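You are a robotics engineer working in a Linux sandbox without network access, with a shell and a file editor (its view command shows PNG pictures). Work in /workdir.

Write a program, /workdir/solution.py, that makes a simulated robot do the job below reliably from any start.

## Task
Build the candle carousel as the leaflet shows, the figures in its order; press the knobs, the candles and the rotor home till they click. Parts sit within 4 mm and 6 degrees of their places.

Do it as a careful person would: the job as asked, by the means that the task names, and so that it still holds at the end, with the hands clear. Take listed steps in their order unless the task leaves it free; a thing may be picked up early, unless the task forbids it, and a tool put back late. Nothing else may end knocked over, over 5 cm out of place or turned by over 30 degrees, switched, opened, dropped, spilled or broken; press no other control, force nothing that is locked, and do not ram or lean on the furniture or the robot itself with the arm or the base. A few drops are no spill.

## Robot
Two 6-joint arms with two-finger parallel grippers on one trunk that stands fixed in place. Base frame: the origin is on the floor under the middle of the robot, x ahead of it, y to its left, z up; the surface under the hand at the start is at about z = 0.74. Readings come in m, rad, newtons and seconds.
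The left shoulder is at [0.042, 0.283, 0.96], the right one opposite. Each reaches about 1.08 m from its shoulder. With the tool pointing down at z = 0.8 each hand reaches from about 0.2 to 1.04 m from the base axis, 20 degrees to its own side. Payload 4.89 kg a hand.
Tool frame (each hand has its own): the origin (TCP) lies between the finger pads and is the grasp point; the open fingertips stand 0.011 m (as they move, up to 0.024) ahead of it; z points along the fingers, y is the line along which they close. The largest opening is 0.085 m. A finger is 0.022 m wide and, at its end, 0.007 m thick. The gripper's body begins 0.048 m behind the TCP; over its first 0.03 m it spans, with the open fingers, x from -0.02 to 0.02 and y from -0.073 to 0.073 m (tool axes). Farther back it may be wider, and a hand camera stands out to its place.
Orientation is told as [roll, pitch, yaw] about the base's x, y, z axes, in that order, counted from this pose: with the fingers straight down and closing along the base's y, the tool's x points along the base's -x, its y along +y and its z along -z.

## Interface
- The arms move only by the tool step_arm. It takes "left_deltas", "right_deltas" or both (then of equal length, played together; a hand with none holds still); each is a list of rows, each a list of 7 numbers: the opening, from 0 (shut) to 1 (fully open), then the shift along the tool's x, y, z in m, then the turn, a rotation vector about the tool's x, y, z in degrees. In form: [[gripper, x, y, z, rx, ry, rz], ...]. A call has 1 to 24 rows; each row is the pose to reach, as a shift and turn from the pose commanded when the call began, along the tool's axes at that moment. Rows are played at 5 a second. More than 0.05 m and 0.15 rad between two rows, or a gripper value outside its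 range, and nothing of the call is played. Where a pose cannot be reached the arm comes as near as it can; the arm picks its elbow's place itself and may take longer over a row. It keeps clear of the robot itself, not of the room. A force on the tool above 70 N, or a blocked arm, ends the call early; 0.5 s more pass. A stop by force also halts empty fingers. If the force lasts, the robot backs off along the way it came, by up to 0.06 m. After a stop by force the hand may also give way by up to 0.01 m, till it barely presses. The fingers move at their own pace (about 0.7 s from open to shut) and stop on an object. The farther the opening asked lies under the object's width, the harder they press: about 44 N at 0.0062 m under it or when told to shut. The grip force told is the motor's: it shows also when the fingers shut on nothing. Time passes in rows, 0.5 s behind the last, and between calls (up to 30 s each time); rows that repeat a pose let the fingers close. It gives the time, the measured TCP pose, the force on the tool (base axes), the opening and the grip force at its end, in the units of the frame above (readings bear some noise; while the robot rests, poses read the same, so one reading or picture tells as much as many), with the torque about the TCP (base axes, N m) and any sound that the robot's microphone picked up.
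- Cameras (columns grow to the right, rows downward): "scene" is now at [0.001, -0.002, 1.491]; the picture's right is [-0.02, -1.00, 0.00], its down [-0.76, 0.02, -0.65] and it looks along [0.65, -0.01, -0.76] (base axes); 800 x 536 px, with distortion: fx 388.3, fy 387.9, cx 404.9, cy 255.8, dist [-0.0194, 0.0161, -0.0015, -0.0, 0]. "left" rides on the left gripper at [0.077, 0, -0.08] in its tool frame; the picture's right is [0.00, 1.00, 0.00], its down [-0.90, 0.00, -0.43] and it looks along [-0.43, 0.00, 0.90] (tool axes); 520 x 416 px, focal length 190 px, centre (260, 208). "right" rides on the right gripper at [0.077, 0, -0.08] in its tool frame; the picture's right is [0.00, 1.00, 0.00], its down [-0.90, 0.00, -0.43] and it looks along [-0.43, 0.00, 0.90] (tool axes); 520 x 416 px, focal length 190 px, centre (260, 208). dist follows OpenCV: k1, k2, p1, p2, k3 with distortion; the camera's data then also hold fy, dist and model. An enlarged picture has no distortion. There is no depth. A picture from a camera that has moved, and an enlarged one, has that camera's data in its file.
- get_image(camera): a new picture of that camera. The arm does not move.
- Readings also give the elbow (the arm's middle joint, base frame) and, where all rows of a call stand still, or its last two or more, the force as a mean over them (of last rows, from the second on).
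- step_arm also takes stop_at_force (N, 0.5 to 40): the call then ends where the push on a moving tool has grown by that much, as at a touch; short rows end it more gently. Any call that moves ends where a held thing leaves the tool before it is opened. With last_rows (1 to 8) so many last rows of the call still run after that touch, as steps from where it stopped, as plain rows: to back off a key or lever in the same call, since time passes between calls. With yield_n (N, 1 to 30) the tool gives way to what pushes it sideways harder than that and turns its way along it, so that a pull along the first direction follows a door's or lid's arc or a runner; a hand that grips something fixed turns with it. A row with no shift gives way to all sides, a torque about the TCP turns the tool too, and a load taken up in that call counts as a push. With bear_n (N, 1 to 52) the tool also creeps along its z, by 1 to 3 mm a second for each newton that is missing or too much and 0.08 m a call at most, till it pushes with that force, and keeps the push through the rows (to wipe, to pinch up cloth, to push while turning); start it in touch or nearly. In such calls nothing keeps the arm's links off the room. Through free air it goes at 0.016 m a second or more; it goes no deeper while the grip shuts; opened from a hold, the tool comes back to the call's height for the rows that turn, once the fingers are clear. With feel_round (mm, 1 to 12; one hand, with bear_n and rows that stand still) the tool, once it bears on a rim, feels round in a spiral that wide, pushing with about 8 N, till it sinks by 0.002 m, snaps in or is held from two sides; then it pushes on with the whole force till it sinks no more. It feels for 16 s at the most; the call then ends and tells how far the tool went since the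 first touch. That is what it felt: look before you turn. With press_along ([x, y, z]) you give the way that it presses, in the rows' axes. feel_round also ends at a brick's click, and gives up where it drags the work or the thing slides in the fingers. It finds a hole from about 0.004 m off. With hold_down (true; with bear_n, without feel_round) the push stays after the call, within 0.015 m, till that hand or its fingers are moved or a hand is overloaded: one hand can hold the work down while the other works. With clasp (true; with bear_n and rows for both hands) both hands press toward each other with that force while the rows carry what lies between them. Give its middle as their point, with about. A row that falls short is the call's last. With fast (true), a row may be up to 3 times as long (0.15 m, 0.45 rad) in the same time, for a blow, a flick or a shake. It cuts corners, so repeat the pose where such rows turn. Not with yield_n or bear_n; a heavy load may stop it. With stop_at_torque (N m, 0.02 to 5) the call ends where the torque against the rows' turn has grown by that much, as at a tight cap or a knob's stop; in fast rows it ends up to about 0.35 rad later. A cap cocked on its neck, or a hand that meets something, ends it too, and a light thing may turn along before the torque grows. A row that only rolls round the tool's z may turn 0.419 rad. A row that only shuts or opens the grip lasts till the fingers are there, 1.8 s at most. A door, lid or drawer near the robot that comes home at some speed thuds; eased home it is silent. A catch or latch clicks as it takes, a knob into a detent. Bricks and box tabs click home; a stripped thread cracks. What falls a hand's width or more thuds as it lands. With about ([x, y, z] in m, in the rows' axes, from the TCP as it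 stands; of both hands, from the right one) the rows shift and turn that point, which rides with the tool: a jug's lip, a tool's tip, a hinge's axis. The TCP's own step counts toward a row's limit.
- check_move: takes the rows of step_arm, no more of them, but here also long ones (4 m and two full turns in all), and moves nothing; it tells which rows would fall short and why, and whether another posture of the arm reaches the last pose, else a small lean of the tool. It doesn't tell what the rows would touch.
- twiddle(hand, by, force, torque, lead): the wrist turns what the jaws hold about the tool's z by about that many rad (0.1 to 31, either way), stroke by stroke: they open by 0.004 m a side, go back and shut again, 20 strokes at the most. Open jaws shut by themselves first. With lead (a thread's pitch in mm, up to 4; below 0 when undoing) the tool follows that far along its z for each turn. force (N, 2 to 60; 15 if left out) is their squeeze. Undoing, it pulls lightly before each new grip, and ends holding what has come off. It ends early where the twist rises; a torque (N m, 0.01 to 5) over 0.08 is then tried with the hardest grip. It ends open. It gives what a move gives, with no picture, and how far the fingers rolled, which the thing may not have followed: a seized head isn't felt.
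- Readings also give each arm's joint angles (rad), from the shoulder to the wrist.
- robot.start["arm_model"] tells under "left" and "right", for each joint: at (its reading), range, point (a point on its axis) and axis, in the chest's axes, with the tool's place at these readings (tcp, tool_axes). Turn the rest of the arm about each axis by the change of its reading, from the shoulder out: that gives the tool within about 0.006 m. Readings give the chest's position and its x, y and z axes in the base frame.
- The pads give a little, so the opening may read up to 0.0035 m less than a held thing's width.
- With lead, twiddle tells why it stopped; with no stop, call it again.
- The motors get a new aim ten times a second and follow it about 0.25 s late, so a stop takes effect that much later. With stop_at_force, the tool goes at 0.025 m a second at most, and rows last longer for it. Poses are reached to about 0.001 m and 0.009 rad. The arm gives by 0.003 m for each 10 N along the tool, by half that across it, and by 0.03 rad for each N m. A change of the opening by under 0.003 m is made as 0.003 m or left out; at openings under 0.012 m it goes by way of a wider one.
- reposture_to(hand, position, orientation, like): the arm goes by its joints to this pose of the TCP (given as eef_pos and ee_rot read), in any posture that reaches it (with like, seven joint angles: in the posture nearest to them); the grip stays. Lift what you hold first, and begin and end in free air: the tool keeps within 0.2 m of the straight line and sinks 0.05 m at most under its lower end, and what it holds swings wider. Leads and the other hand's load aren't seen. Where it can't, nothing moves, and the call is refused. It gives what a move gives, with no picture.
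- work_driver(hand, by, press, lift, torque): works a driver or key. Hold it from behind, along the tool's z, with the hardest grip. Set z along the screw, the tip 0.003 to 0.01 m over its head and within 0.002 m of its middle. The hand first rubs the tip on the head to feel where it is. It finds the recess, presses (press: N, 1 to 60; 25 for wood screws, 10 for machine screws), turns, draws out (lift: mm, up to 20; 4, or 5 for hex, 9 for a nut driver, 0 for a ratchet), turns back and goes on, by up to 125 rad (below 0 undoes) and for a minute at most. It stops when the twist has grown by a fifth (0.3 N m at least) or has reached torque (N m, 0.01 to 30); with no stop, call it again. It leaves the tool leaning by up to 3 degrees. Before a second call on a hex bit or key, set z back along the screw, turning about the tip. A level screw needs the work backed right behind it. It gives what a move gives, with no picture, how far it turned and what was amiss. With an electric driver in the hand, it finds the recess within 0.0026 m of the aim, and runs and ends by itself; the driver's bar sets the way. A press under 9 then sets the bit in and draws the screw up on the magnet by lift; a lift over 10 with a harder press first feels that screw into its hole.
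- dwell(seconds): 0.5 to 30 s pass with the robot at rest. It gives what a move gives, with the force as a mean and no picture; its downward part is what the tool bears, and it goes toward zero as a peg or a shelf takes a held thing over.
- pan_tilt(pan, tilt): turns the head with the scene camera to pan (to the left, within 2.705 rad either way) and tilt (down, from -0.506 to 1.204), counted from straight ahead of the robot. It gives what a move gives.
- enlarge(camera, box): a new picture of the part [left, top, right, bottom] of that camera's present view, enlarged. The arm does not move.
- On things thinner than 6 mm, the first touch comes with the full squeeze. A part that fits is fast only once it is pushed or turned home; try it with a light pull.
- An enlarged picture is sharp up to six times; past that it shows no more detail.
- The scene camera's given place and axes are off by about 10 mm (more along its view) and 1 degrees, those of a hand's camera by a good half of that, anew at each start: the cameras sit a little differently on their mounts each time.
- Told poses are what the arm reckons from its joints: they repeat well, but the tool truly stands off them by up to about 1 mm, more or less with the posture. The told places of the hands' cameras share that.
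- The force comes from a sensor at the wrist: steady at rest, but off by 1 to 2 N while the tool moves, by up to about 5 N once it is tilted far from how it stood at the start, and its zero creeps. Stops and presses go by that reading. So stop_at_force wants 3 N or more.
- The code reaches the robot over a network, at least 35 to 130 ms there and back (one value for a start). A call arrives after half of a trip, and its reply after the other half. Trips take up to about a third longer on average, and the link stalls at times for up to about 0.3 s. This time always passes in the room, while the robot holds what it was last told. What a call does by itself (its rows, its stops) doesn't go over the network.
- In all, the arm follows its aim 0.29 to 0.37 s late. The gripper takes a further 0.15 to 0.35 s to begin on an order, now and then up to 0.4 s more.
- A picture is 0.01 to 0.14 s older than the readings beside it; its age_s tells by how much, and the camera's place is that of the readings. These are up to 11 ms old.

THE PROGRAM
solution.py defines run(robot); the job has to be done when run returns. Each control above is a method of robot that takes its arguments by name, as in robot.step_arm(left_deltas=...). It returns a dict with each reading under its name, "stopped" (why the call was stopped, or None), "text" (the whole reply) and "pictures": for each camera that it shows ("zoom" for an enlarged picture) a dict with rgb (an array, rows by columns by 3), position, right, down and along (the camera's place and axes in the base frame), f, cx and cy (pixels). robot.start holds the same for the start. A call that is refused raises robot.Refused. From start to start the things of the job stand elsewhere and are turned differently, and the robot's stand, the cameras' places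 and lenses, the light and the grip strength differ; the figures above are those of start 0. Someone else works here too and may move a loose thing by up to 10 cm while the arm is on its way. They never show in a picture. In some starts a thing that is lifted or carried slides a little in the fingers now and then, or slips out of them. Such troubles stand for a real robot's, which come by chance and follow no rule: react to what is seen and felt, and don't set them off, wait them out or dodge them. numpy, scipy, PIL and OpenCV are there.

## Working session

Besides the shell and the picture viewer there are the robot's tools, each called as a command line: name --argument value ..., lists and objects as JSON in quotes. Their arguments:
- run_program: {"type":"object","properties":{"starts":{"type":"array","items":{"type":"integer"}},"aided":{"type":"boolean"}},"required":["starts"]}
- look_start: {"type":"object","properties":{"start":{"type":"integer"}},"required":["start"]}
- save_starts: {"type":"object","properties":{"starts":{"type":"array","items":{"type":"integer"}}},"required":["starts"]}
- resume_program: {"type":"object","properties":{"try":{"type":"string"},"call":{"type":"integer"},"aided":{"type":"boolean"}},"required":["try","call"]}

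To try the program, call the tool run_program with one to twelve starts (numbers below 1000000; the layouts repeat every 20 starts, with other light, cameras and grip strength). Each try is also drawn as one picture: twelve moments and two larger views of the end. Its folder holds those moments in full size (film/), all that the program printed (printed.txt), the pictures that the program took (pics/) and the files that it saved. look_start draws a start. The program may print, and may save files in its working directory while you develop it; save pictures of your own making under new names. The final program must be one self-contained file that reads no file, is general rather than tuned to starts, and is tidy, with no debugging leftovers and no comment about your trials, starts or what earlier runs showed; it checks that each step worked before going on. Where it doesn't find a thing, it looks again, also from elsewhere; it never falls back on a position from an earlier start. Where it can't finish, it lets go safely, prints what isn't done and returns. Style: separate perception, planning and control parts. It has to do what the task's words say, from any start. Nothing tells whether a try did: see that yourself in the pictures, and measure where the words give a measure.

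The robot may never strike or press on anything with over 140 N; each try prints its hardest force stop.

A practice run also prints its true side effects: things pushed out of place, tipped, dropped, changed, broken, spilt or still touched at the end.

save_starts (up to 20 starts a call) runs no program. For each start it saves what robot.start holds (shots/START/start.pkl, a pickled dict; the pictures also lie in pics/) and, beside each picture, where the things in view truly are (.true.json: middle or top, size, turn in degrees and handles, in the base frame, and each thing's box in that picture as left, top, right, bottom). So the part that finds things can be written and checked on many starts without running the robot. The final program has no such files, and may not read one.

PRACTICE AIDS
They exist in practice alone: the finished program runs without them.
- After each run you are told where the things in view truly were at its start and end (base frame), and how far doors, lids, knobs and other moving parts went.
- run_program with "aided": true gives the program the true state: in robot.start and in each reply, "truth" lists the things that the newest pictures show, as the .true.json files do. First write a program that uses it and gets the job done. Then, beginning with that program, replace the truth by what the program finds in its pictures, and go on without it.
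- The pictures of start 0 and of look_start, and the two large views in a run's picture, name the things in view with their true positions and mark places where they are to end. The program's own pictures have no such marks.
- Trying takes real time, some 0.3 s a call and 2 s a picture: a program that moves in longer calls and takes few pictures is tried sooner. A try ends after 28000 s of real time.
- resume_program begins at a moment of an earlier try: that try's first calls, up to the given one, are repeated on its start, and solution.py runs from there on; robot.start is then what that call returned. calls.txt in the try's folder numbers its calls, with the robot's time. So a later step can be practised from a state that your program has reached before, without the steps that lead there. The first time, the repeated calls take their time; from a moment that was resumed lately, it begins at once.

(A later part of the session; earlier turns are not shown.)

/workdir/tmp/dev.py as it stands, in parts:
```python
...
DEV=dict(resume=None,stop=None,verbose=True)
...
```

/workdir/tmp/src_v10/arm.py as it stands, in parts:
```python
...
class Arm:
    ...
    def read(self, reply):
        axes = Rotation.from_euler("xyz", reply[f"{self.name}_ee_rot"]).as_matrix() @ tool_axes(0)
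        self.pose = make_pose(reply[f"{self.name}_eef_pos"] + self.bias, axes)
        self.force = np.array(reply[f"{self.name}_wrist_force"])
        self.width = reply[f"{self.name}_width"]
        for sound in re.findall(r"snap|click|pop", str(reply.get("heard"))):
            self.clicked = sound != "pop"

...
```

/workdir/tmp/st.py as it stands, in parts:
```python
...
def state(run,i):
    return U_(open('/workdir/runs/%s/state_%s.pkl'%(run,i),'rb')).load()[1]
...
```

```bash
cd /workdir; cp -r src tmp/src_v11; ./mk "DEV['keys']=('Trouble','Error','NOT','END','TOP','WANTED','Not done'); DEV['maxrec']=14"; cat tmp/dev.py; df -h /workdir | tail -1; du -sh runs
```

```text
3039 lines
# ---- development footer (never in the final file)
import pickle, sys, time, traceback, io
np.set_printoptions(precision=1,suppress=True,linewidth=200)
DEV=dict(resume=None,stop=None,verbose=True)
KINDS={k.name:k for k in list(globals().values()) if isinstance(k,Kind)}
class Proxy:
    def __init__(s,robot,n=0): s._r=robot; s.n=n; s.start=robot.start; s.Refused=robot.Refused; s.log=[]; s.last=None; s.pics={}
    def __getattr__(s,name):
        f=getattr(s._r,name)
        def call(**kw):
            r=f(**kw); s.n+=1; s.last=r
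            for p in r.get('pictures',{}).values(): p['n']=s.n; s.pics[s.n]=cv2.imencode('.jpg',p['rgb'][...,::-1],[cv2.IMWRITE_JPEG_QUALITY,98,cv2.IMWRITE_JPEG_SAMPLING_FACTOR,cv2.IMWRITE_JPEG_SAMPLING_FACTOR_444])[1]
            s.log.append((s.n,name,kw,{k:({c:{a:b for a,b in p.items() if a!='rgb'} for c,p in v.items()} if k=='pictures' else v) for k,v in r.items()}))
            if name not in('enlarge','get_image'):
                odd=[l for l in r['text'].split('\n') if not l.startswith(('t:','left_','right_','chest','head pan','left joints','right joints'))]
                odd=[l for l in odd if 'by as much as was asked' not in l and not l.startswith(('hardest press','stops so far'))]
                if odd: say('  !',' | '.join(odd)[:400])
            return r
        return call
PX=[None]; FITS=[]
def say(*a): print('[%d]'%PX[0].n,*a)
class P_(pickle.Pickler):
    def persistent_id(s,o):
        if isinstance(o,Proxy): return 'robot'
        if isinstance(o,Kind): return 'k'+o.name
        if isinstance(o,Step): return 's%d'%LEAFLET.index(o)
        if isinstance(o,type) and globals().get(o.__name__) is o: return 'c'+o.__name__
class U_(pickle.Unpickler):
    def persistent_load(s,p): return PX[0] if p=='robot' else KINDS[p[1:]] if p[0]=='k' else LEAFLET[int(p[1:])] if p[0]=='s' else globals()[p[1:]]
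def dvec(a,b): return np.r_[(b[:3,3]-a[:3,3])*1000,turn_vector(b[:3,:3]@a[:3,:3].T)/DEG]
def eul(T):
    a=Rotation.from_matrix(T[:3,:3]@tool_axes(0)).as_euler('ZXY')/DEG; return '%.0f/%.0f/%.0f'%(a[0],-a[2],a[1])
_vinit=View.__init__
def vinit(s,picture,camera,opening,load=None):
    _vinit(s,picture,camera,opening,load); s.rec=dict(n=picture.get('n'),pic={k:v for k,v in picture.items() if k!='rgb'},opening=opening,load=load and (load.kind.name,load.pose))
View.__init__=vinit
def vrec(v): return dict(v.rec,mount=v.camera.mount,corr=v.camera.correction.copy(),tone=v.camera.table_tone)
_fit=fit
def fit(thing,views,freedom,start=None,slack=1.5*MM,others=()):
    r=_fit(thing,views,freedom,start,slack,others); who=sys._getframe(1).f_code.co_name
    if who=='measure_seated': thing=sys._getframe(1).f_locals['part']
    if len(views)<15 and who!='recalibrate' and sys._getframe(2).f_code.co_name!='<genexpr>':
        FITS.append(dict(n=PX[0].n,who=who,kind=thing.kind.name,prior=thing.pose,start=start,pose=r.pose,q=r.quality,freedom=freedom,slack=slack,views=[vrec(v) for v in views],others=[(o.kind.name,o.pose) for o in others]))
        if DEV['verbose']: say('  fit#%d'%(len(FITS)-1),who,thing.kind.name,'q%.2f'%r.quality,dvec(thing.pose,r.pose))
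    return r
_cal=calibrate
def calibrate(views,base,*a):
    r=_cal(views,base,*a); camera=views[0].camera
    if len(views)<10:
        FITS.append(dict(n=PX[0].n,who='cal',kind='base',prior=base.pose,pose=r.pose,q=r.quality,views=[vrec(v) for v in views],others=[]))
        say('  cal',len(views),'q%.2f'%r.quality,dvec(base.pose,r.pose),dvec(np.eye(4),camera.correction))
    return r
def wrap_method(cls,name,before=None,after=None):
    f=getattr(cls,name)
    def g(s,*a,**k):
        if before: before(s,*a,**k)
        r=f(s,*a,**k)
        if after: after(s,r,*a,**k)
        return r
    setattr(cls,name,g)
def where(s): return (inverse(W[0].scene.base.pose)@s.carried.pose)[:3,3]*1000
wrap_method(Arm,'sink',after=lambda s,r,*a:say('  sink',r,'F',s.force,'part',where(s)))
def after_play(s,r,poses,**o):
    if DEV['verbose'] and s.load and (o.get('stop_at_force')==6 or not r) or sys._getframe(2).f_code.co_name=='press':
        h=vis(s.pose)
        if s.load and W[0].scene: h=(inverse(W[0].scene.base.pose)@s.carried.pose)[:3,3]*1000
        say('  play',len(poses),o.get('stop_at_force',''),r,'F',s.force,'w%.1f'%(s.width*1000),'err',dvec(s.aim,s.pose)[:3],'part',h)
wrap_method(Arm,'play',after=after_play)
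wrap_method(Builder,'plan',after=lambda s,r,part,*a:r and say(' plan',part.kind.name,r.arm.name,'pick',eul(part.pose@r.grasp.pick),'place',eul(r.goal@r.grasp.hold),'cost %.1f'%r.cost,'' if r.to_seat else 'STAGING'))
class Halt(BaseException): pass
def before_build(s,step):
    i=LEAFLET.index(step); say('STEP',i,step.kind.name,'t=%.0f'%PX[0].last['t'] if PX[0].last and 't' in PX[0].last else '')
    with open('state_%d.pkl'%i,'wb') as f: P_(f).dump((PX[0].n,s))
    if DEV['stop']==i: raise Halt
wrap_method(Builder,'build',before=before_build,after=lambda s,r,step:step in s.scene.built and say(' built',step.kind.name,dvec(np.eye(4),inverse(s.scene.seat(step))@s.scene.built[step].pose)[:3],'lean %.1f'%(lean_of(s.scene.built[step].pose)/DEG)))
W=[None]
def after_watch(s,r,arm,step,*a):
    T=s.scene.built[step.host].pose; out=unit(T[:3,:3]@(np.array(step.place)*(1,1,0))); d=((arm.carried.pose if arm.load else s.scene.seat(step))-s.scene.seat(step))[:3,3]*1000
    say('  peg tipped %.1f'%(r*1000),'fig out/on/up',np.array([d@out,d@np.cross(T[:3,2],out),d@T[:3,2]-10]),'lean %.1f'%(lean_of(T)/DEG),'z %.1f'%(vis(T)[2]))
wrap_method(Builder,'watch_peg',after=after_watch)
_open=Scene.open_steps.fget
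Scene.open_steps=property(lambda s:[x for x in _open(s) if DEV.get('only') is None or LEAFLET.index(x) in DEV['only']])
def vis(T): return (inverse(W[0].scene.base.pose)@T)[:3,3]*1000
wrap_method(Scene,'is_home',after=lambda s,r,step:say('  home' if r else '  NOT HOME',step.kind.name,dvec(np.eye(4),inverse(s.seat(step))@s.built[step].pose)))
wrap_method(Scene,'undo',before=lambda s,step:say('  UNDO',step.kind.name))
wrap_method(Builder,'press_from_above',after=lambda s,r,step:say('  TOP PRESS',step.kind.name,r.clicked))
NREC=[0]
def before_recover(s,trouble):
    NREC[0]+=1
    with open('state_r%d.pkl'%NREC[0],'wb') as f: P_(f).dump((PX[0].n,s))
    if NREC[0]>DEV.get('maxrec',99): raise Halt
def after_recover(s,r,trouble):
    say(' recovered; loose:','WANTED' if s.scene.wanted and not s.working_arm.load else '',[k.name for k in s.scene.wanted])
    if DEV.get('halt_lost') and s.scene.wanted and not s.working_arm.load: raise Halt
wrap_method(Job,'recover',before=before_recover,after=after_recover)
STOCK=[]
def before_stock(s,views,*a):
    STOCK.append(1)
    with open('stock_%d.pkl'%len(STOCK),'wb') as f: P_(f).dump((PX[0].n,(s,[vrec(v) for v in views])))
wrap_method(Scene,'take_stock',before=before_stock)
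def after_confirm(s,r,part,views):
    new=[t for t in s.loose if t.kind is part.kind and np.linalg.norm(t.middle-part.middle)<.02]
    say('  CONFIRM',part.kind.name,len(views),(part.middle*1000).round(),'lean %.0f q%.2f'%(lean_of(part.pose)/DEG,part.quality),'->',[((t.middle*1000).round().tolist(),round(lean_of(t.pose)/DEG),round(float(t.quality),2)) for t in new])
    with open('confirm_%d.pkl'%PX[0].n,'wb') as f: P_(f).dump((PX[0].n,(s,part,[vrec(v) for v in views])))
wrap_method(Scene,'confirm',after=after_confirm)
wrap_method(Builder,'__init__',after=lambda s,r,*a:W.__setitem__(0,s))
SLIP={}; RNG=[None]; NSLIP=Counter()
def after_grip(s,r,arm,part,grasp):
    k=part.kind.name; SLIP.pop(arm,None)
    if RNG[0].random()<DEV.get('slip',0) and k in DEV.get('slip_kinds',[k]) and NSLIP[k]<DEV.get('slip_max',1)*sum(x.kind is part.kind for x in LEAFLET):
        SLIP[arm]=int(RNG[0].integers(*DEV.get('slip_rows',(3,15)))); NSLIP[k]+=1
wrap_method(Builder,'grip',after=after_grip)
_play=Arm.play
def play(s,poses,**o):
    if s.load and s in SLIP:
        k=SLIP[s]
        if k>=len(poses): SLIP[s]-=len(poses)
        else:
            del SLIP[s]; d=s.deltas(poses[:k+3])
            for row in d[s.name+'_deltas'][k:]: row[0]=min(1,(s.width+.008)/FULL_OPENING)
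            s.read(s.robot.step_arm(**d)); s.aim=s.pose; part,s.load=s.carried,None
            say('  FORCED SLIP',part.kind.name,(part.middle*1000).round())
            raise Slip(f"the {part.kind.name} slipped out of the fingers",part)
    return _play(s,poses,**o)
Arm.play=play
_run=run
def run(robot):
    PX[0]=px=Proxy(robot); t0=time.time(); out=sys.stdout; sys.stdout=buf=io.StringIO()
    RNG[0]=np.random.default_rng(int(robot.start['pictures']['scene']['rgb'].sum())+DEV.get('seed',0))
    try:
        if DEV.get('exp'): DEV['exp'](px)
        elif DEV['resume']:
            d,i=DEV['resume']; px.n,w=U_(open('/workdir/runs/%s/state_%d.pkl'%(d,i),'rb')).load(); W[0]=w
            w.work(); w.finish()
        else: _run(px)
    except Halt: pass
    except Exception:
        print('Error',traceback.format_exc()[-DEV.get('tb',300):]); P_(open('state_err.pkl','wb')).dump((px.n,W[0]))
    if PX[0].last: print('END t=%.0f'%max(e[3].get('t',0) for e in px.log), 'open',[x.kind.name for x in W[0].scene.open_steps] if W[0].scene else None)
    sys.stdout=out; print(''.join(l for l in buf.getvalue().splitlines(True) if any(w in l for w in DEV.get('keys',('!','Trouble','Error','Not done','NOT'))))[-700:]); open('full.txt','w').write(buf.getvalue())
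    print('real %.0f s, cpu %.0f, calls %d, pics %d'%(time.time()-t0,time.process_time(),px.n,len(px.pics)))
    pickle.dump(dict(log=px.log,pics=px.pics,fits=FITS,start={k:v for k,v in px.start.items() if k!='pictures'}),open('log.pkl','wb'))
def peek(arm,tag):
    if not DEV.get('peek') or not arm.load or arm.load.kind.name not in DEV['peek'] or abs(arm.pose[2,2])>.8: return
    px=PX[0]; p=px.start['pictures']['scene']; T=told_pose(p); foot=arm.carried.pose[:3,3]
    l=transform(inverse(T),foot+UP*.02); u,v=l[:2]/l[2]*p['f']+(p['cx'],p['cy'])
    r=px._r.enlarge(camera='scene',box=[int(u-66),int(v-44),int(u+67),int(v+45)]); px.n+=1
    cv2.imwrite('peek_%d.jpg'%px.n,r['pictures']['zoom']['rgb'][...,::-1])
    tr=[t for t in r.get('truth',[]) if arm.load.kind.name in str(t) or 'bearing' in str(t)]
    say('  PEEK',tag,'model mid',(arm.carried.middle*1000).round(1),'foot',(foot*1000).round(1),str(tr)[:600])
wrap_method(Arm,'sink',before=lambda s,*a:peek(s,'hover'),after=lambda s,r,*a:peek(s,'sunk'))
/dev/vda        252G   13G   69G  16% /
12G	runs
```

run_program --starts '[62,64,65,66,71,72,73,74]'

```text
start 62: the program ran to its end; ended at 1810 s after 1136 calls; force stops 0; side effects: none; picture: runs/043_start62/film.png
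truly, at the start (base frame, m): carousel base middle [0.541, 0.015, 0.756], turned 67.0 degrees; spindle bearing middle [0.667, -0.163, 0.749], turned -150.0 degrees; carousel spindle middle [0.859, -0.254, 0.832], turned 79.0 degrees; carousel turntable middle [0.643, 0.259, 0.752], turned -70.0 degrees; wooden fir middle [0.711, -0.289, 0.766], turned 105.0 degrees; wooden snowman middle [0.928, -0.392, 0.763], turned -1.0 degrees; wooden gnome middle [0.744, -0.032, 0.766], turned -31.0 degrees; carousel post middle [0.872, -0.186, 0.819], turned 79.0 degrees; carousel post middle [0.846, -0.321, 0.819], turned 79.0 degrees; carousel crossbar middle [0.804, 0.07, 0.745], turned -179.0 degrees; post knob middle [0.589, -0.397, 0.749], turned -7.0 degrees; post knob middle [0.718, 0.013, 0.749], turned -92.0 degrees; carousel rotor middle [0.81, 0.181, 0.761], turned 86.0 degrees; carousel candle middle [0.821, -0.176, 0.778], turned 79.0 degrees; carousel candle middle [0.812, -0.221, 0.778], turned 79.0 degrees; carousel candle middle [0.803, -0.266, 0.778], turned 79.0 degrees
truly, at the end (base frame, m): carousel base middle [0.541, 0.015, 0.756], turned 67.0 degrees; carousel spindle middle [0.541, 0.017, 0.85], turned 80.0 degrees; carousel turntable middle [0.541, 0.017, 0.796], turned -81.0 degrees; wooden fir middle [0.564, -0.012, 0.817], turned -159.0 degrees; wooden snowman middle [0.555, 0.051, 0.814], turned 6.0 degrees; wooden gnome middle [0.505, 0.011, 0.817], turned 19.0 degrees; carousel post middle [0.512, -0.053, 0.832], turned 81.0 degrees; carousel post middle [0.571, 0.083, 0.832], turned 68.0 degrees; carousel crossbar middle [0.541, 0.016, 0.888], turned -113.0 degrees; post knob middle [0.571, 0.084, 0.906], turned -19.0 degrees; post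 knob middle [0.512, -0.053, 0.906], turned -53.0 degrees; carousel rotor middle [0.54, 0.018, 0.947], turned 66.0 degrees; carousel candle middle [0.62, 0.039, 0.791], turned 96.0 degrees; carousel candle middle [0.578, -0.058, 0.791], turned 81.0 degrees; carousel candle middle [0.463, -0.008, 0.791], turned 81.0 degrees; carousel candle middle [0.505, 0.089, 0.791], turned 127.0 degrees
Trouble: the bearing slipped out of the fingers.
Trouble: the turntable is not where it was.
Trouble: the turntable slipped out of the fingers.
Trouble: the turntable slid in the fingers.
Trouble: the crossbar slipped out of the fingers.
END t=1810 open []

real 2662 s, cpu 247, calls 1136, pics 462

start 64: the program ran to its end; ended at 1380 s after 963 calls; force stops 0; side effects: none; picture: runs/043_start64/film.png
truly, at the start (base frame, m): carousel base middle [0.655, -0.077, 0.756], turned -94.0 degrees; spindle bearing middle [0.513, -0.128, 0.749], turned 14.0 degrees; carousel spindle middle [0.765, -0.331, 0.832], turned 85.0 degrees; carousel turntable middle [0.493, 0.121, 0.752], turned -9.0 degrees; wooden fir middle [0.511, -0.227, 0.766], turned -36.0 degrees; wooden snowman middle [0.57, -0.276, 0.763], turned 27.0 degrees; wooden gnome middle [0.97, -0.354, 0.766], turned 53.0 degrees; carousel post middle [0.772, -0.263, 0.819], turned 85.0 degrees; carousel post middle [0.759, -0.4, 0.819], turned 85.0 degrees; carousel crossbar middle [0.827, -0.107, 0.745], turned 83.0 degrees; post knob middle [0.593, -0.227, 0.749], turned 106.0 degrees; post knob middle [0.43, -0.334, 0.749], turned -5.0 degrees; carousel rotor middle [0.729, 0.205, 0.761], turned 83.0 degrees; carousel candle middle [0.72, -0.258, 0.778], turned 85.0 degrees; carousel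 candle middle [0.716, -0.303, 0.778], turned 85.0 degrees; carousel candle middle [0.711, -0.349, 0.778], turned 85.0 degrees
truly, at the end (base frame, m): carousel base middle [0.655, -0.076, 0.756], turned -94.0 degrees; spindle bearing middle [0.655, -0.076, 0.767], turned 10.0 degrees; carousel spindle middle [0.656, -0.075, 0.85], turned 86.0 degrees; carousel turntable middle [0.656, -0.075, 0.796], turned -108.0 degrees; wooden fir middle [0.663, -0.111, 0.817], turned -40.0 degrees; wooden snowman middle [0.683, -0.051, 0.814], turned -37.0 degrees; wooden gnome middle [0.621, -0.064, 0.817], turned 52.0 degrees; carousel post middle [0.651, -0.15, 0.832], turned 86.0 degrees; carousel post middle [0.66, -0.003, 0.832], turned 86.0 degrees; carousel crossbar middle [0.656, -0.076, 0.888], turned 86.0 degrees; post knob middle [0.66, -0.003, 0.906], turned -151.0 degrees; post knob middle [0.651, -0.15, 0.906], turned 161.0 degrees; carousel rotor middle [0.656, -0.075, 0.947], turned 86.0 degrees; carousel candle middle [0.721, -0.028, 0.791], turned 102.0 degrees; carousel candle middle [0.714, -0.133, 0.791], turned 90.0 degrees; carousel candle middle [0.589, -0.125, 0.791], turned 86.0 degrees
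Trouble: there is no way to get at the gnome.
Trouble: there is no way to get at the fir.
Trouble: the crossbar slipped out of the fingers.
END t=1380 open []

real 2179 s, cpu 195, calls 963, pics 383

start 65: the program ran to its end; ended at 1487 s after 1053 calls; force stops 0; side effects: none; picture: runs/043_start65/film.png
truly, at the start (base frame, m): carousel base middle [0.622, -0.033, 0.756], turned -90.0 degrees; spindle bearing middle [0.531, -0.299, 0.749], turned 68.0 degrees; carousel spindle middle [0.733, -0.282, 0.832], turned 101.0 degrees; carousel turntable middle [0.424, 0.144, 0.752], turned 1.0 degrees; wooden fir middle [0.421, -0.02, 0.766], turned -168.0 degrees; wooden snowman middle [0.545, -0.219, 0.763], turned 104.0 degrees; wooden gnome middle [0.498, -0.367, 0.766], turned -91.0 degrees; carousel post middle [0.72, -0.214, 0.819], turned 101.0 degrees; carousel post middle [0.747, -0.35, 0.819], turned 101.0 degrees; carousel crossbar middle [0.765, -0.03, 0.745], turned -90.0 degrees; post knob middle [0.81, -0.332, 0.749], turned 113.0 degrees; post knob middle [0.443, -0.139, 0.749], turned 138.0 degrees; carousel rotor middle [0.683, 0.225, 0.761], turned 171.0 degrees; carousel candle middle [0.669, -0.224, 0.778], turned 101.0 degrees; carousel candle middle [0.678, -0.27, 0.778], turned 101.0 degrees; carousel candle middle [0.687, -0.315, 0.778], turned 101.0 degrees
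truly, at the end (base frame, m): carousel base middle [0.622, -0.033, 0.756], turned -90.0 degrees; carousel spindle middle [0.621, -0.034, 0.85], turned 105.0 degrees; carousel turntable middle [0.622, -0.034, 0.796], turned 33.0 degrees; wooden fir middle [0.641, -0.065, 0.817], turned -168.0 degrees; wooden snowman middle [0.638, -0.002, 0.815], turned 74.0 degrees; wooden gnome middle [0.585, -0.036, 0.816], turned -31.0 degrees; carousel post middle [0.622, -0.107, 0.832], turned 106.0 degrees; carousel post middle [0.622, 0.041, 0.832], turned 120.0 degrees; carousel crossbar middle [0.621, -0.033, 0.888], turned -90.0 degrees; post knob middle [0.622, -0.107, 0.906], turned -43.0 degrees; post knob middle [0.622, 0.041, 0.906], turned -165.0 degrees; carousel rotor middle [0.619, -0.035, 0.947], turned -180.0 degrees; carousel candle middle [0.685, -0.085, 0.791], turned 60.0 degrees; carousel candle middle [0.56, -0.086, 0.791], turned 166.0 degrees; carousel candle middle [0.685, 0.02, 0.791], turned 63.0 degrees; carousel candle middle [0.559, 0.019, 0.791], turned -134.0 degrees
Trouble: there is no way to get at the crossbar.
Trouble: the candle slid in the fingers.
Trouble: the candle is not where it was.
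[753]  recovered; loose: WANTED ['candle']
Trouble: no candle was found.
[900]  recovered; loose: WANTED ['candle']
Trouble: no candle was found.
[1042]   NOT HOME rotor [ -1.6   2.8   0.1  -0.3  -1.3 -89.9]
END t=1487 open []

real 2261 s, cpu 209, calls 1053, pics 434

start 66: the program ran to its end; ended at 1079 s after 808 calls; force stops 0; side effects: none; picture: runs/043_start66/film.png
truly, at the start (base frame, m): carousel base middle [0.495, -0.097, 0.756], turned 1.0 degrees; spindle bearing middle [0.674, -0.152, 0.749], turned -130.0 degrees; carousel spindle middle [0.774, -0.296, 0.832], turned 96.0 degrees; carousel turntable middle [0.52, 0.138, 0.752], turned -52.0 degrees; wooden fir middle [0.635, -0.204, 0.766], turned 148.0 degrees; wooden snowman middle [0.854, -0.379, 0.763], turned 61.0 degrees; wooden gnome middle [0.931, -0.341, 0.766], turned -23.0 degrees; carousel post middle [0.766, -0.227, 0.819], turned 96.0 degrees; carousel post middle [0.782, -0.364, 0.819], turned 96.0 degrees; carousel crossbar middle [0.715, -0.054, 0.745], turned 6.0 degrees; post knob middle [0.626, -0.303, 0.749], turned 21.0 degrees; post knob middle [0.717, -0.165, 0.749], turned 109.0 degrees; carousel rotor middle [0.759, 0.093, 0.761], turned 90.0 degrees; carousel candle middle [0.715, -0.233, 0.778], turned 96.0 degrees; carousel candle middle [0.72, -0.278, 0.778], turned 96.0 degrees; carousel candle middle [0.725, -0.324, 0.778], turned 96.0 degrees
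truly, at the end (base frame, m): carousel base middle [0.495, -0.097, 0.756], turned 1.0 degrees; spindle bearing middle [0.495, -0.097, 0.767], turned -129.0 degrees; carousel spindle middle [0.494, -0.097, 0.85], turned 93.0 degrees; carousel turntable middle [0.494, -0.098, 0.796], turned -100.0 degrees; wooden fir middle [0.507, -0.132, 0.817], turned -180.0 degrees; wooden snowman middle [0.517, -0.07, 0.815], turned 34.0 degrees; wooden gnome middle [0.458, -0.092, 0.817], turned -108.0 degrees; carousel post middle [0.421, -0.098, 0.832], turned 92.0 degrees; carousel post middle [0.569, -0.096, 0.832], turned 91.0 degrees; carousel crossbar middle [0.495, -0.096, 0.888], turned 1.0 degrees; post knob middle [0.569, -0.095, 0.906], turned -58.0 degrees; post knob middle [0.421, -0.098, 0.906], turned -58.0 degrees; carousel rotor middle [0.494, -0.097, 0.947], turned 91.0 degrees; carousel candle middle [0.549, -0.159, 0.791], turned 92.0 degrees; carousel candle middle [0.443, -0.161, 0.791], turned 47.0 degrees; carousel candle middle [0.441, -0.035, 0.791], turned 122.0 degrees
Trouble: there is no way to get at the gnome.
END t=1079 open []

real 1876 s, cpu 115, calls 808, pics 318

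start 71: the program ran to its end; ended at 1154 s after 836 calls; force stops 0; side effects: none; picture: runs/043_start71/film.png
truly, at the start (base frame, m): carousel base middle [0.593, -0.048, 0.756], turned 171.0 degrees; spindle bearing middle [0.431, -0.224, 0.749], turned 107.0 degrees; carousel spindle middle [0.729, -0.359, 0.832], turned 92.0 degrees; carousel turntable middle [0.61, 0.231, 0.752], turned -180.0 degrees; wooden fir middle [0.876, -0.338, 0.766], turned -90.0 degrees; wooden snowman middle [0.762, -0.051, 0.763], turned -74.0 degrees; wooden gnome middle [0.586, -0.309, 0.766], turned 139.0 degrees; carousel post middle [0.727, -0.291, 0.819], turned 92.0 degrees; carousel post middle [0.731, -0.428, 0.819], turned 92.0 degrees; carousel crossbar middle [0.83, -0.098, 0.745], turned 89.0 degrees; post knob middle [0.612, -0.254, 0.749], turned -14.0 degrees; post knob middle [0.479, -0.409, 0.749], turned -7.0 degrees; carousel rotor middle [0.76, 0.202, 0.761], turned -179.0 degrees; carousel candle middle [0.675, -0.292, 0.778], turned 92.0 degrees; carousel candle middle [0.676, -0.338, 0.778], turned 92.0 degrees; carousel candle middle [0.678, -0.384, 0.778], turned 92.0 degrees
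truly, at the end (base frame, m): carousel base middle [0.593, -0.048, 0.756], turned 171.0 degrees; spindle bearing middle [0.594, -0.048, 0.767], turned 119.0 degrees; carousel spindle middle [0.594, -0.049, 0.85], turned 97.0 degrees; carousel turntable middle [0.594, -0.049, 0.796], turned 24.0 degrees; wooden fir middle [0.609, -0.083, 0.816], turned -24.0 degrees; wooden snowman middle [0.616, -0.02, 0.815], turned -98.0 degrees; wooden gnome middle [0.559, -0.045, 0.817], turned 145.0 degrees; carousel post middle [0.521, -0.036, 0.832], turned 95.0 degrees; carousel post middle [0.667, -0.06, 0.832], turned 111.0 degrees; carousel crossbar middle [0.594, -0.049, 0.888], turned 171.0 degrees; post knob middle [0.667, -0.06, 0.906], turned -114.0 degrees; post knob middle [0.521, -0.036, 0.906], turned 96.0 degrees; carousel rotor middle [0.595, -0.051, 0.947], turned 171.0 degrees; carousel candle middle [0.635, -0.118, 0.791], turned 111.0 degrees; carousel candle middle [0.531, -0.101, 0.791], turned 96.0 degrees; carousel candle middle [0.552, 0.023, 0.791], turned 81.0 degrees
Trouble: the fingers met something.
END t=1154 open []

real 1887 s, cpu 115, calls 836, pics 325

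start 72: the program ran to its end; ended at 1358 s after 972 calls; force stops 0; side effects: none; picture: runs/043_start72/film.png
truly, at the start (base frame, m): carousel base middle [0.713, -0.038, 0.756], turned -94.0 degrees; spindle bearing middle [0.566, -0.259, 0.749], turned -70.0 degrees; carousel spindle middle [0.859, -0.315, 0.832], turned 85.0 degrees; carousel turntable middle [0.506, 0.157, 0.752], turned 177.0 degrees; wooden fir middle [0.673, -0.216, 0.766], turned -10.0 degrees; wooden snowman middle [0.555, -0.146, 0.763], turned 116.0 degrees; wooden gnome middle [0.512, -0.013, 0.766], turned 38.0 degrees; carousel post middle [0.865, -0.246, 0.819], turned 85.0 degrees; carousel post middle [0.853, -0.383, 0.819], turned 85.0 degrees; carousel crossbar middle [0.86, -0.025, 0.745], turned 84.0 degrees; post knob middle [0.622, -0.381, 0.749], turned -67.0 degrees; post knob middle [0.486, -0.191, 0.749], turned -86.0 degrees; carousel rotor middle [0.714, 0.256, 0.761], turned 98.0 degrees; carousel candle middle [0.813, -0.241, 0.778], turned 85.0 degrees; carousel candle middle [0.809, -0.287, 0.778], turned 85.0 degrees; carousel candle middle [0.805, -0.333, 0.778], turned 85.0 degrees
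truly, at the end (base frame, m): carousel base middle [0.714, -0.038, 0.756], turned -94.0 degrees; carousel spindle middle [0.712, -0.036, 0.85], turned 86.0 degrees; carousel turntable middle [0.713, -0.038, 0.796], turned 23.0 degrees; wooden fir middle [0.727, -0.07, 0.818], turned 46.0 degrees; wooden snowman middle [0.734, -0.009, 0.814], turned 91.0 degrees; wooden gnome middle [0.677, -0.033, 0.816], turned -11.0 degrees; carousel post middle [0.708, -0.112, 0.832], turned 86.0 degrees; carousel post middle [0.718, 0.036, 0.832], turned 86.0 degrees; carousel crossbar middle [0.713, -0.037, 0.888], turned 86.0 degrees; post knob middle [0.708, -0.111, 0.906], turned 144.0 degrees; post knob middle [0.718, 0.036, 0.906], turned 153.0 degrees; carousel rotor middle [0.71, -0.035, 0.947], turned 131.0 degrees; carousel candle middle [0.78, 0.01, 0.791], turned 127.0 degrees; carousel candle middle [0.773, -0.095, 0.791], turned 86.0 degrees; carousel candle middle [0.647, -0.086, 0.791], turned 132.0 degrees; carousel candle middle [0.654, 0.019, 0.791], turned -155.0 degrees
Trouble: the turntable slid in the fingers.
Trouble: the fingers met something.
Trouble: the candle slid in the fingers.
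Trouble: the candle slid in the fingers.
Trouble: the rotor slid in the fingers.
END t=1358 open []

real 2192 s, cpu 113, calls 972, pics 374

start 73: the program ran to its end; ended at 1420 s after 1008 calls; force stops 0; side effects: none; picture: runs/043_start73/film.png
truly, at the start (base frame, m): carousel base middle [0.663, 0.076, 0.756], turned -89.0 degrees; spindle bearing middle [0.502, -0.182, 0.749], turned -169.0 degrees; carousel spindle middle [0.784, -0.142, 0.832], turned 94.0 degrees; carousel turntable middle [0.458, 0.242, 0.752], turned 127.0 degrees; wooden fir middle [0.598, -0.167, 0.766], turned -119.0 degrees; wooden snowman middle [0.774, -0.271, 0.763], turned 129.0 degrees; wooden gnome middle [0.917, -0.257, 0.766], turned 73.0 degrees; carousel post middle [0.78, -0.073, 0.819], turned 94.0 degrees; carousel post middle [0.789, -0.211, 0.819], turned 94.0 degrees; carousel crossbar middle [0.493, -0.014, 0.745], turned 76.0 degrees; post knob middle [0.923, -0.203, 0.749], turned 144.0 degrees; post knob middle [0.596, -0.106, 0.749], turned 115.0 degrees; carousel rotor middle [0.706, 0.35, 0.761], turned 91.0 degrees; carousel candle middle [0.728, -0.077, 0.778], turned 94.0 degrees; carousel candle middle [0.731, -0.123, 0.778], turned 94.0 degrees; carousel candle middle [0.734, -0.169, 0.778], turned 94.0 degrees
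truly, at the end (base frame, m): carousel base middle [0.663, 0.076, 0.756], turned -90.0 degrees; spindle bearing middle [0.663, 0.076, 0.767], turned -165.0 degrees; carousel spindle middle [0.662, 0.075, 0.85], turned 90.0 degrees; carousel turntable middle [0.663, 0.075, 0.796], turned 37.0 degrees; wooden fir middle [0.684, 0.045, 0.817], turned 76.0 degrees; wooden snowman middle [0.677, 0.108, 0.815], turned 128.0 degrees; wooden gnome middle [0.626, 0.07, 0.816], turned -3.0 degrees; carousel post middle [0.664, 0.002, 0.832], turned 91.0 degrees; carousel post middle [0.662, 0.15, 0.832], turned 91.0 degrees; carousel crossbar middle [0.663, 0.076, 0.888], turned 90.0 degrees; post knob middle [0.664, 0.002, 0.906], turned -36.0 degrees; post knob middle [0.662, 0.15, 0.906], turned -149.0 degrees; carousel rotor middle [0.661, 0.074, 0.947], turned 91.0 degrees; carousel candle middle [0.725, 0.129, 0.791], turned 90.0 degrees; carousel candle middle [0.726, 0.024, 0.791], turned 101.0 degrees; carousel candle middle [0.601, 0.023, 0.791], turned 1.0 degrees
Trouble: there is no way to get at the gnome.
Trouble: the crossbar slipped out of the fingers.
Trouble: the rotor slipped out of the fingers.
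END t=1420 open []

real 2172 s, cpu 160, calls 1008, pics 394

start 74: the program ran to its end; ended at 1140 s after 886 calls; force stops 0; side effects: none; picture: runs/043_start74/film.png
truly, at the start (base frame, m): carousel base middle [0.566, -0.091, 0.756], turned -20.0 degrees; spindle bearing middle [0.394, -0.377, 0.749], turned 154.0 degrees; carousel spindle middle [0.727, -0.341, 0.832], turned 88.0 degrees; carousel turntable middle [0.576, 0.201, 0.752], turned -77.0 degrees; wooden fir middle [0.784, -0.418, 0.766], turned -171.0 degrees; wooden snowman middle [0.54, -0.31, 0.763], turned 60.0 degrees; wooden gnome middle [0.461, -0.321, 0.766], turned -165.0 degrees; carousel post middle [0.729, -0.272, 0.819], turned 88.0 degrees; carousel post middle [0.724, -0.41, 0.819], turned 88.0 degrees; carousel crossbar middle [0.764, -0.067, 0.745], turned -91.0 degrees; post knob middle [0.856, -0.331, 0.749], turned 152.0 degrees; post knob middle [0.617, -0.274, 0.749], turned -102.0 degrees; carousel rotor middle [0.73, 0.135, 0.761], turned 90.0 degrees; carousel candle middle [0.677, -0.27, 0.778], turned 88.0 degrees; carousel candle middle [0.675, -0.316, 0.778], turned 88.0 degrees; carousel candle middle [0.674, -0.362, 0.778], turned 88.0 degrees
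truly, at the end (base frame, m): carousel base middle [0.566, -0.091, 0.756], turned -20.0 degrees; carousel spindle middle [0.566, -0.09, 0.85], turned 83.0 degrees; carousel turntable middle [0.567, -0.09, 0.796], turned -94.0 degrees; wooden fir middle [0.582, -0.123, 0.817], turned -177.0 degrees; wooden snowman middle [0.586, -0.06, 0.814], turned 85.0 degrees; wooden gnome middle [0.53, -0.088, 0.816], turned -96.0 degrees; carousel post middle [0.497, -0.066, 0.832], turned 86.0 degrees; carousel post middle [0.636, -0.117, 0.832], turned 85.0 degrees; carousel crossbar middle [0.566, -0.091, 0.888], turned -20.0 degrees; post knob middle [0.497, -0.066, 0.906], turned 90.0 degrees; post knob middle [0.636, -0.117, 0.906], turned 84.0 degrees; carousel rotor middle [0.564, -0.089, 0.947], turned 69.0 degrees; carousel candle middle [0.594, -0.168, 0.791], turned 54.0 degrees; carousel candle middle [0.495, -0.132, 0.791], turned 85.0 degrees; carousel candle middle [0.539, -0.014, 0.791], turned 130.0 degrees; carousel candle middle [0.637, -0.051, 0.791], turned 130.0 degrees
Trouble: there is no way to get at the crossbar.
Trouble: the rotor slid in the fingers.
[872]   NOT HOME rotor [-3.   0.8 -0.  -0.3 -1.  -0.3]
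END t=1140 open []

real 1906 s, cpu 123, calls 886, pics 346
```

```bash
cd /workdir; for k in 64 65 66 73 74; do echo == $k; grep -n "CONFIRM\|Trouble\| plan \|recovered\|STEP" runs/043_start$k/full.txt | grep -B3 -A4 "no way" | cut -c1-150; done; cat tmp/st.py; cat tmp/dr.py; cat tmp/d8.py
```

```text
== 64
38:[133] STEP 2 turntable 
39:[133]  plan turntable right pick 81/35/0 place -7/39/-0 cost 1.0 
58:[176] STEP 3 gnome 
59:Trouble: there is no way to get at the gnome.
63:[224]  recovered; loose:  []
64:[224] STEP 3 gnome 
65:[224]  plan gnome right pick 45/15/0 place 45/15/0 cost 9.8 STAGING
74:[245]  plan gnome right pick -15/25/0 place -19/28/-0 cost 0.7 
150:[302] STEP 4 snowman 
151:[302]  plan snowman right pick -60/35/0 place -124/33/7 cost 1.2 
223:[359] STEP 5 fir 
224:Trouble: there is no way to get at the fir.
228:[413]  recovered; loose:  []
229:[413] STEP 5 fir 
230:[413]  plan fir right pick 105/35/0 place 101/30/-2 cost 1.0 
302:[470] STEP 6 post 
== 65
330:[402]  plan post right pick 41/-0/0 place 45/-0/0 cost 0.3 
333:[407]  plan post right pick 41/-0/0 place 45/-0/0 cost 0.3 
349:[441] STEP 8 crossbar 
350:Trouble: there is no way to get at the crossbar.
356:[491]  recovered; loose:  []
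357:[491] STEP 8 crossbar 
358:[491]  plan crossbar right pick 90/0/-4 place 90/-0/0 cost 1.5 
392:[542] STEP 9 knob 
== 66
38:[129] STEP 2 turntable 
39:[129]  plan turntable left pick -6/42/0 place -56/45/2 cost 1.0 
58:[171] STEP 3 gnome 
59:Trouble: there is no way to get at the gnome.
63:[219]  recovered; loose:  []
64:[219] STEP 3 gnome 
65:[219]  plan gnome right pick 90/25/0 place 2/28/1 cost 1.5 
141:[279] STEP 4 snowman 
== 73
38:[131] STEP 2 turntable 
39:[131]  plan turntable left pick 82/35/0 place -8/39/-0 cost 1.0 
58:[175] STEP 3 gnome 
59:Trouble: there is no way to get at the gnome.
63:[223]  recovered; loose:  []
64:[223] STEP 3 gnome 
65:[223]  plan gnome right pick 90/25/0 place 16/26/-0 cost 2.6 
141:[282] STEP 4 snowman 
== 74
319:[391] STEP 7 post 
320:[391]  plan post right pick 28/-0/0 place 25/-0/-0 cost 0.3 
336:[428] STEP 8 crossbar 
337:Trouble: there is no way to get at the crossbar.
343:[483]  recovered; loose:  []
344:[483] STEP 8 crossbar 
345:[483]  plan crossbar right pick -91/-0/0 place -20/-0/-0 cost 0.5 
379:[532] STEP 9 knob 
# offline: exec the dev build and load a state pickle
import os,sys; os.environ['OMP_NUM_THREADS']='1'
import types
M=types.ModuleType('<run_path>'); sys.modules['<run_path>']=M
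exec(compile(open('/workdir/solution.py').read(),'solution.py','exec'),M.__dict__)
globals().update({k:v for k,v in M.__dict__.items() if not k.startswith('__')})
class _PX: n=0; last=None
PX[0]=_PX()
def state(run,i):
    return U_(open('/workdir/runs/%s/state_%s.pkl'%(run,i),'rb')).load()[1]
def getlog(s): return pickle.load(open('/workdir/runs/%s/log.pkl'%s,'rb'))
def pose_at(L,n,name):
    r=[e for e in L['log'] if e[0]<=n and e[1]!='enlarge'][-1][3]
    return make_pose(r[name+'_eef_pos'],Rotation.from_euler('xyz',r[name+'_ee_rot']).as_matrix()@tool_axes(0))
Scene.refuted=[]
# drop dataset: samples() -> (run, stock index, kind, place, truth things)
exec(open('/workdir/tmp/st.py').read())
import re as _re
NAMES={'spindle bearing':'bearing','carousel spindle':'spindle','carousel turntable':'turntable','wooden fir':'fir','wooden snowman':'snowman','wooden gnome':'gnome','carousel post':'post','carousel crossbar':'crossbar','post knob':'knob','carousel rotor':'rotor','carousel candle':'candle'}
def truth_upto(L,lo,hi):
    best=[]
    for e in L['log']:
        if lo<=e[0]<=hi and e[3].get('truth'):
            T=e[3]['truth']; T=T['things'] if isinstance(T,dict) else T
            for t in T:
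                if not any(b['name']==t['name'] and np.linalg.norm(np.subtract(b['centre'],t['centre']))<.008 for b in best): best.append(t)
    return best
def mkview(L,r,cams):
    key=r['mount'].tobytes()
    if key not in cams:
        cam=cams[key]=Camera.__new__(Camera); cam.mount=r['mount']; cam.correction=r['corr'].copy(); cam.table_tone=r['tone']
    v=View(dict(r['pic'],n=r['n'],rgb=cv2.imdecode(L['pics'][r['n']],1)[...,::-1].copy()),cams[key],r['opening'],r['load'] and Thing(KINDS[r['load'][0]],r['load'][1])); v.n=r['n']; return v
def stock(run,L,k):
    n,(s,recs)=U_(open('/workdir/runs/%s/stock_%d.pkl'%(run,k),'rb')).load(); cams={}
    return n,s,[mkview(L,r,cams) for r in recs]
exec(open('/workdir/tmp/dr.py').read())
DEV['verbose']=False
M.STOCK.append(1); os.chdir('/tmp')
w=state('042_start69','r8'); s=w.scene
part=[p for p in s.loose if p.kind is KNOB][0]; print(part.middle,lean_of(part.pose), (inverse(s.base.pose)@part.pose)[:3,3]*1000, len(s.clutter), [ (a.name,a.parked) for a in w.arms])
pl=TransferPlanner(w.arms,s,part)
for sole in (2,6,10):
  for tilt in (0,15,30,45,60,75,-15,-30,-45,-60):
    G=list(standing_grasps(Grip(18,sole,(tilt,))))
    c=[(pl.crowding(a,part.pose@g.pick,g.opening),a.name,eul(part.pose@g.pick)) for g in G for a in w.arms]
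    print(sole,tilt,[(round(float(x[0]),1),)+x[1:] for x in sorted(c)[:2] if x[0]<np.inf])
print('----')
a=w.arms[0]
for tilt in (30,45,60):
  for g in standing_grasps(Grip(18,2,(tilt,))):
    T=part.pose@g.pick; yaw=hand_angles(T)[0]/DEG
    if -35<yaw<20:
        p=a.kinematics.posture(T)
        for nm,ob in (('all',pl.firm),('noclut',cKDTree(pl.firm.data[len(s.clutter):]))):
            print(tilt,round(yaw),nm,p and (Room(ob,s.floor,a.kinematics,g.opening).gaps(T,p[1],True)*1000).round().astype(int))
c=s.clutter[np.linalg.norm((s.clutter-s.base.middle)[:,:2],axis=1)<.2]; print(len(c),c.min(0),c.max(0))
```

```bash
cd /workdir; cat > tmp/e1.py <<'E'
exec(open('/workdir/tmp/dr.py').read())
DEV['verbose']=False
for run,a,b in (('043_start64',3,'r2'),('043_start65',8,9),('043_start66',3,4),('043_start73',3,4),('043_start74',8,9),('043_start62',0,1),('043_start71',0,1),('043_start72',0,1)):
    w=state(run,0); s=w.scene
    print(run,len(s.clutter))
    for p in s.loose:
        if p not in s.racked:
            d=np.linalg.norm((s.clutter-p.middle)[:,:2],axis=1); c=s.clutter[d<p.kind.radius+.035]
            print('  ',p.kind.name,(p.middle*1000).round(),'q%.2f'%p.quality,len(c),(c[:,2].max()*1000).round() if len(c) else '')
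E
python tmp/e1.py
```

```text
043_start64 35874
   crossbar [ 827. -107.  746.] q0.94 2104 1041.0
   rotor [729. 206. 761.] q0.97 0 
   turntable [494. 123. 752.] q0.90 0 
   gnome [ 971. -354.  765.] q0.70 4 756.0
   fir [ 511. -226.  765.] q0.78 0 
   snowman [ 570. -276.  764.] q0.76 0 
   knob [ 593. -227.  749.] q0.95 0 
   knob [ 429. -333.  748.] q0.97 0 
   bearing [ 514. -127.  748.] q0.82 0 
043_start65 43716
   crossbar [765. -30. 745.] q0.90 2596 1039.0
   rotor [683. 226. 760.] q0.98 0 
   turntable [424. 144. 752.] q0.92 0 
   gnome [ 498. -368.  765.] q0.88 0 
   fir [420. -21. 763.] q0.76 0 
   snowman [ 545. -220.  764.] q0.75 0 
   knob [ 443. -140.  747.] q0.94 0 
   knob [ 811. -333.  748.] q0.98 0 
   bearing [ 531. -300.  748.] q0.85 0 
043_start66 35374
   crossbar [716. -53. 744.] q0.71 0 
   rotor [758.  95. 760.] q0.74 0 
   turntable [519. 138. 753.] q0.79 0 
   gnome [ 934. -340.  764.] q0.65 4 769.0
   fir [ 637. -202.  764.] q0.53 0 
   snowman [ 857. -379.  763.] q0.64 0 
   knob [ 629. -303.  748.] q0.75 0 
   knob [ 719. -164.  749.] q0.66 0 
   bearing [ 675. -151.  748.] q0.61 0 
043_start73 43306
   crossbar [493. -15. 745.] q0.92 0 
   rotor [706. 350. 761.] q0.96 0 
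   turntable [458. 242. 752.] q0.85 0 
   gnome [ 917. -259.  765.] q0.76 0 
   fir [ 599. -169.  765.] q0.73 0 
   snowman [ 775. -273.  764.] q0.72 0 
   knob [ 597. -108.  748.] q0.91 0 
   knob [ 925. -206.  748.] q0.96 0 
   bearing [ 502. -184.  748.] q0.75 0 
043_start74 40170
   crossbar [763. -68. 746.] q0.92 2202 1039.0
   rotor [730. 134. 761.] q0.87 80 889.0
   turntable [575. 200. 753.] q0.86 0 
   gnome [ 461. -321.  767.] q0.84 0 
   fir [ 784. -418.  764.] q0.73 0 
   snowman [ 540. -311.  765.] q0.73 0 
   knob [ 618. -274.  749.] q0.92 0 
   knob [ 856. -332.  750.] q0.84 24 829.0
   bearing [ 394. -377.  750.] q0.85 0 
043_start62 8942
   bearing [507.  27. 767.] q0.75 0 
   crossbar [802.  71. 746.] q0.88 0 
   rotor [809. 181. 762.] q0.97 0 
   turntable [641. 258. 755.] q0.86 0 
   gnome [742. -31. 766.] q0.84 0 
   fir [ 710. -288.  765.] q0.76 0 
   snowman [ 927. -391.  763.] q0.82 0 
   knob [ 587. -396.  749.] q0.94 0 
   knob [717.  14. 749.] q0.90 0 
043_start71 34872
   crossbar [830. -99. 746.] q0.86 2556 1039.0
   rotor [760. 201. 761.] q0.90 0 
   turntable [611. 230. 753.] q0.86 0 
   gnome [ 584. -309.  766.] q0.89 0 
   fir [ 876. -339.  764.] q0.71 0 
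   snowman [761. -51. 765.] q0.81 0 
   knob [ 610. -254.  750.] q0.93 0 
   knob [ 477. -410.  750.] q0.86 0 
   bearing [ 431. -225.  749.] q0.76 0 
043_start72 34218
   crossbar [860. -24. 744.] q0.88 1744 1039.0
   rotor [714. 257. 760.] q0.98 0 
   turntable [506. 159. 753.] q0.89 0 
   gnome [512. -12. 763.] q0.76 0 
   fir [ 672. -215.  765.] q0.67 0 
   snowman [ 555. -146.  765.] q0.70 0 
   knob [ 486. -191.  747.] q0.86 0 
   knob [ 622. -380.  749.] q0.80 0 
   bearing [ 566. -259.  749.] q0.81 0 
```

```bash
cd /workdir; cat > tmp/e1.py <<'E'
exec(open('/workdir/tmp/dr.py').read())
DEV['verbose']=False
for run in ('043_start64','043_start65','043_start66','043_start73','043_start74','043_start62','043_start71','043_start72','041_start55','041_start56'):
    w=state(run,0); s=w.scene
    print(run,len(s.clutter),len(s.stands))
E
python tmp/e1.py; cat tmp/ed.py; cat tmp/d9.py; cat tmp/b10.py
```

```text
043_start64 35874 0
043_start65 43716 0
043_start66 35374 0
043_start73 43306 0
043_start74 40170 0
043_start62 8942 2
043_start71 34872 0
043_start72 34218 0
041_start55 14928 2
041_start56 13598 2
def sub(f,a,b,n=1):
    f='/workdir/'+f; t=open(f).read(); assert t.count(a)>=1,(f,a); open(f,'w').write(t.replace(a,b,n))
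def redef(f,start,end,new):
    """replace from the line starting with `start` up to (not including) `end` (None: EOF)"""
    f='/workdir/'+f; t=open(f).read(); i=t.index(start); j=t.index(end,i+1) if end else len(t); open(f,'w').write(t[:i]+new+t[j:])
exec(open('/workdir/tmp/dr.py').read())
DEV['verbose']=False
M.STOCK.append(1); os.chdir('/tmp')
run=sys.argv[1]; L=getlog(run)
def show(t,views): return t and '%s %s lean %.0f head %.0f q%.2f col %.2f merit %.2f'%(t.kind.name,(t.middle*1000).round(),lean_of(t.pose)/DEG,heading(t.pose[:3,0 if t.kind is CROSSBAR else 2])/DEG,t.quality,colour_scores(t.kind,t.pose[None],views)[0],merit(t,views))
ma=M.measure_anyhow
def ma2(kind,pose,views,others):
    r=ma(kind,pose,views,others); print('     ',sys._getframe(1).f_code.co_name,show(Thing(kind,pose),views)[:-11],'->',show(r,views)); return r
if len(sys.argv)>3: M.measure_anyhow=ma2
for k in eval(sys.argv[2]):
    n,s,views=stock(run,L,k); t0=time.time()
    new=s.take_stock(views)
    print(k,n,len(views),[show(t,views) for t in new],'%.0f'%(time.time()-t0),flush=True)
    with open('/workdir/tmp/sc_%s_%d.pkl'%(run,k),'wb') as f: P_(f).dump(s)
exec(open('/workdir/tmp/dr.py').read())
import glob,json,time
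DEV['verbose']=False
M.STOCK.append(1); os.chdir('/tmp')
for run in sys.argv[1].split(','):
    L=getlog(run); k=int(run.split('start')[1])%20
    T={}
    for f in glob.glob('/workdir/shots/%d/pics/*.true.json'%k):
        for t in json.load(open(f))['things']: T[(t['name'],tuple(t['centre']))]=t
    for mode in sys.argv[2].split(','):
        n,s,views=stock(run,L,1); t0=time.time()
        if mode=='cal':
            w=state(run,0); s=Scene(w.scene.base)
            for v in views: v.camera.correction=min(w.arms,key=lambda a:np.abs(a.camera.mount-v.camera.mount).sum()+np.abs(a.camera.table_tone-v.camera.table_tone).sum()).camera.correction
        s.take_stock(views); s.mask(views,[])
        P=[t for t in s.loose if t not in s.racked]
        err=[min(np.linalg.norm((np.array(x['centre'])-t.middle)[:2]) for x in T.values())*1000 for t in P]
        print(run,mode,'wanted',[k.name for k in s.wanted],'err',np.round(err).astype(int),'q',np.round([t.quality*100 for t in P]).astype(int),'like',np.round([likeness(t,views)*100 for t in P]).astype(int),flush=True)
print([t.kind.name for t in P])
```

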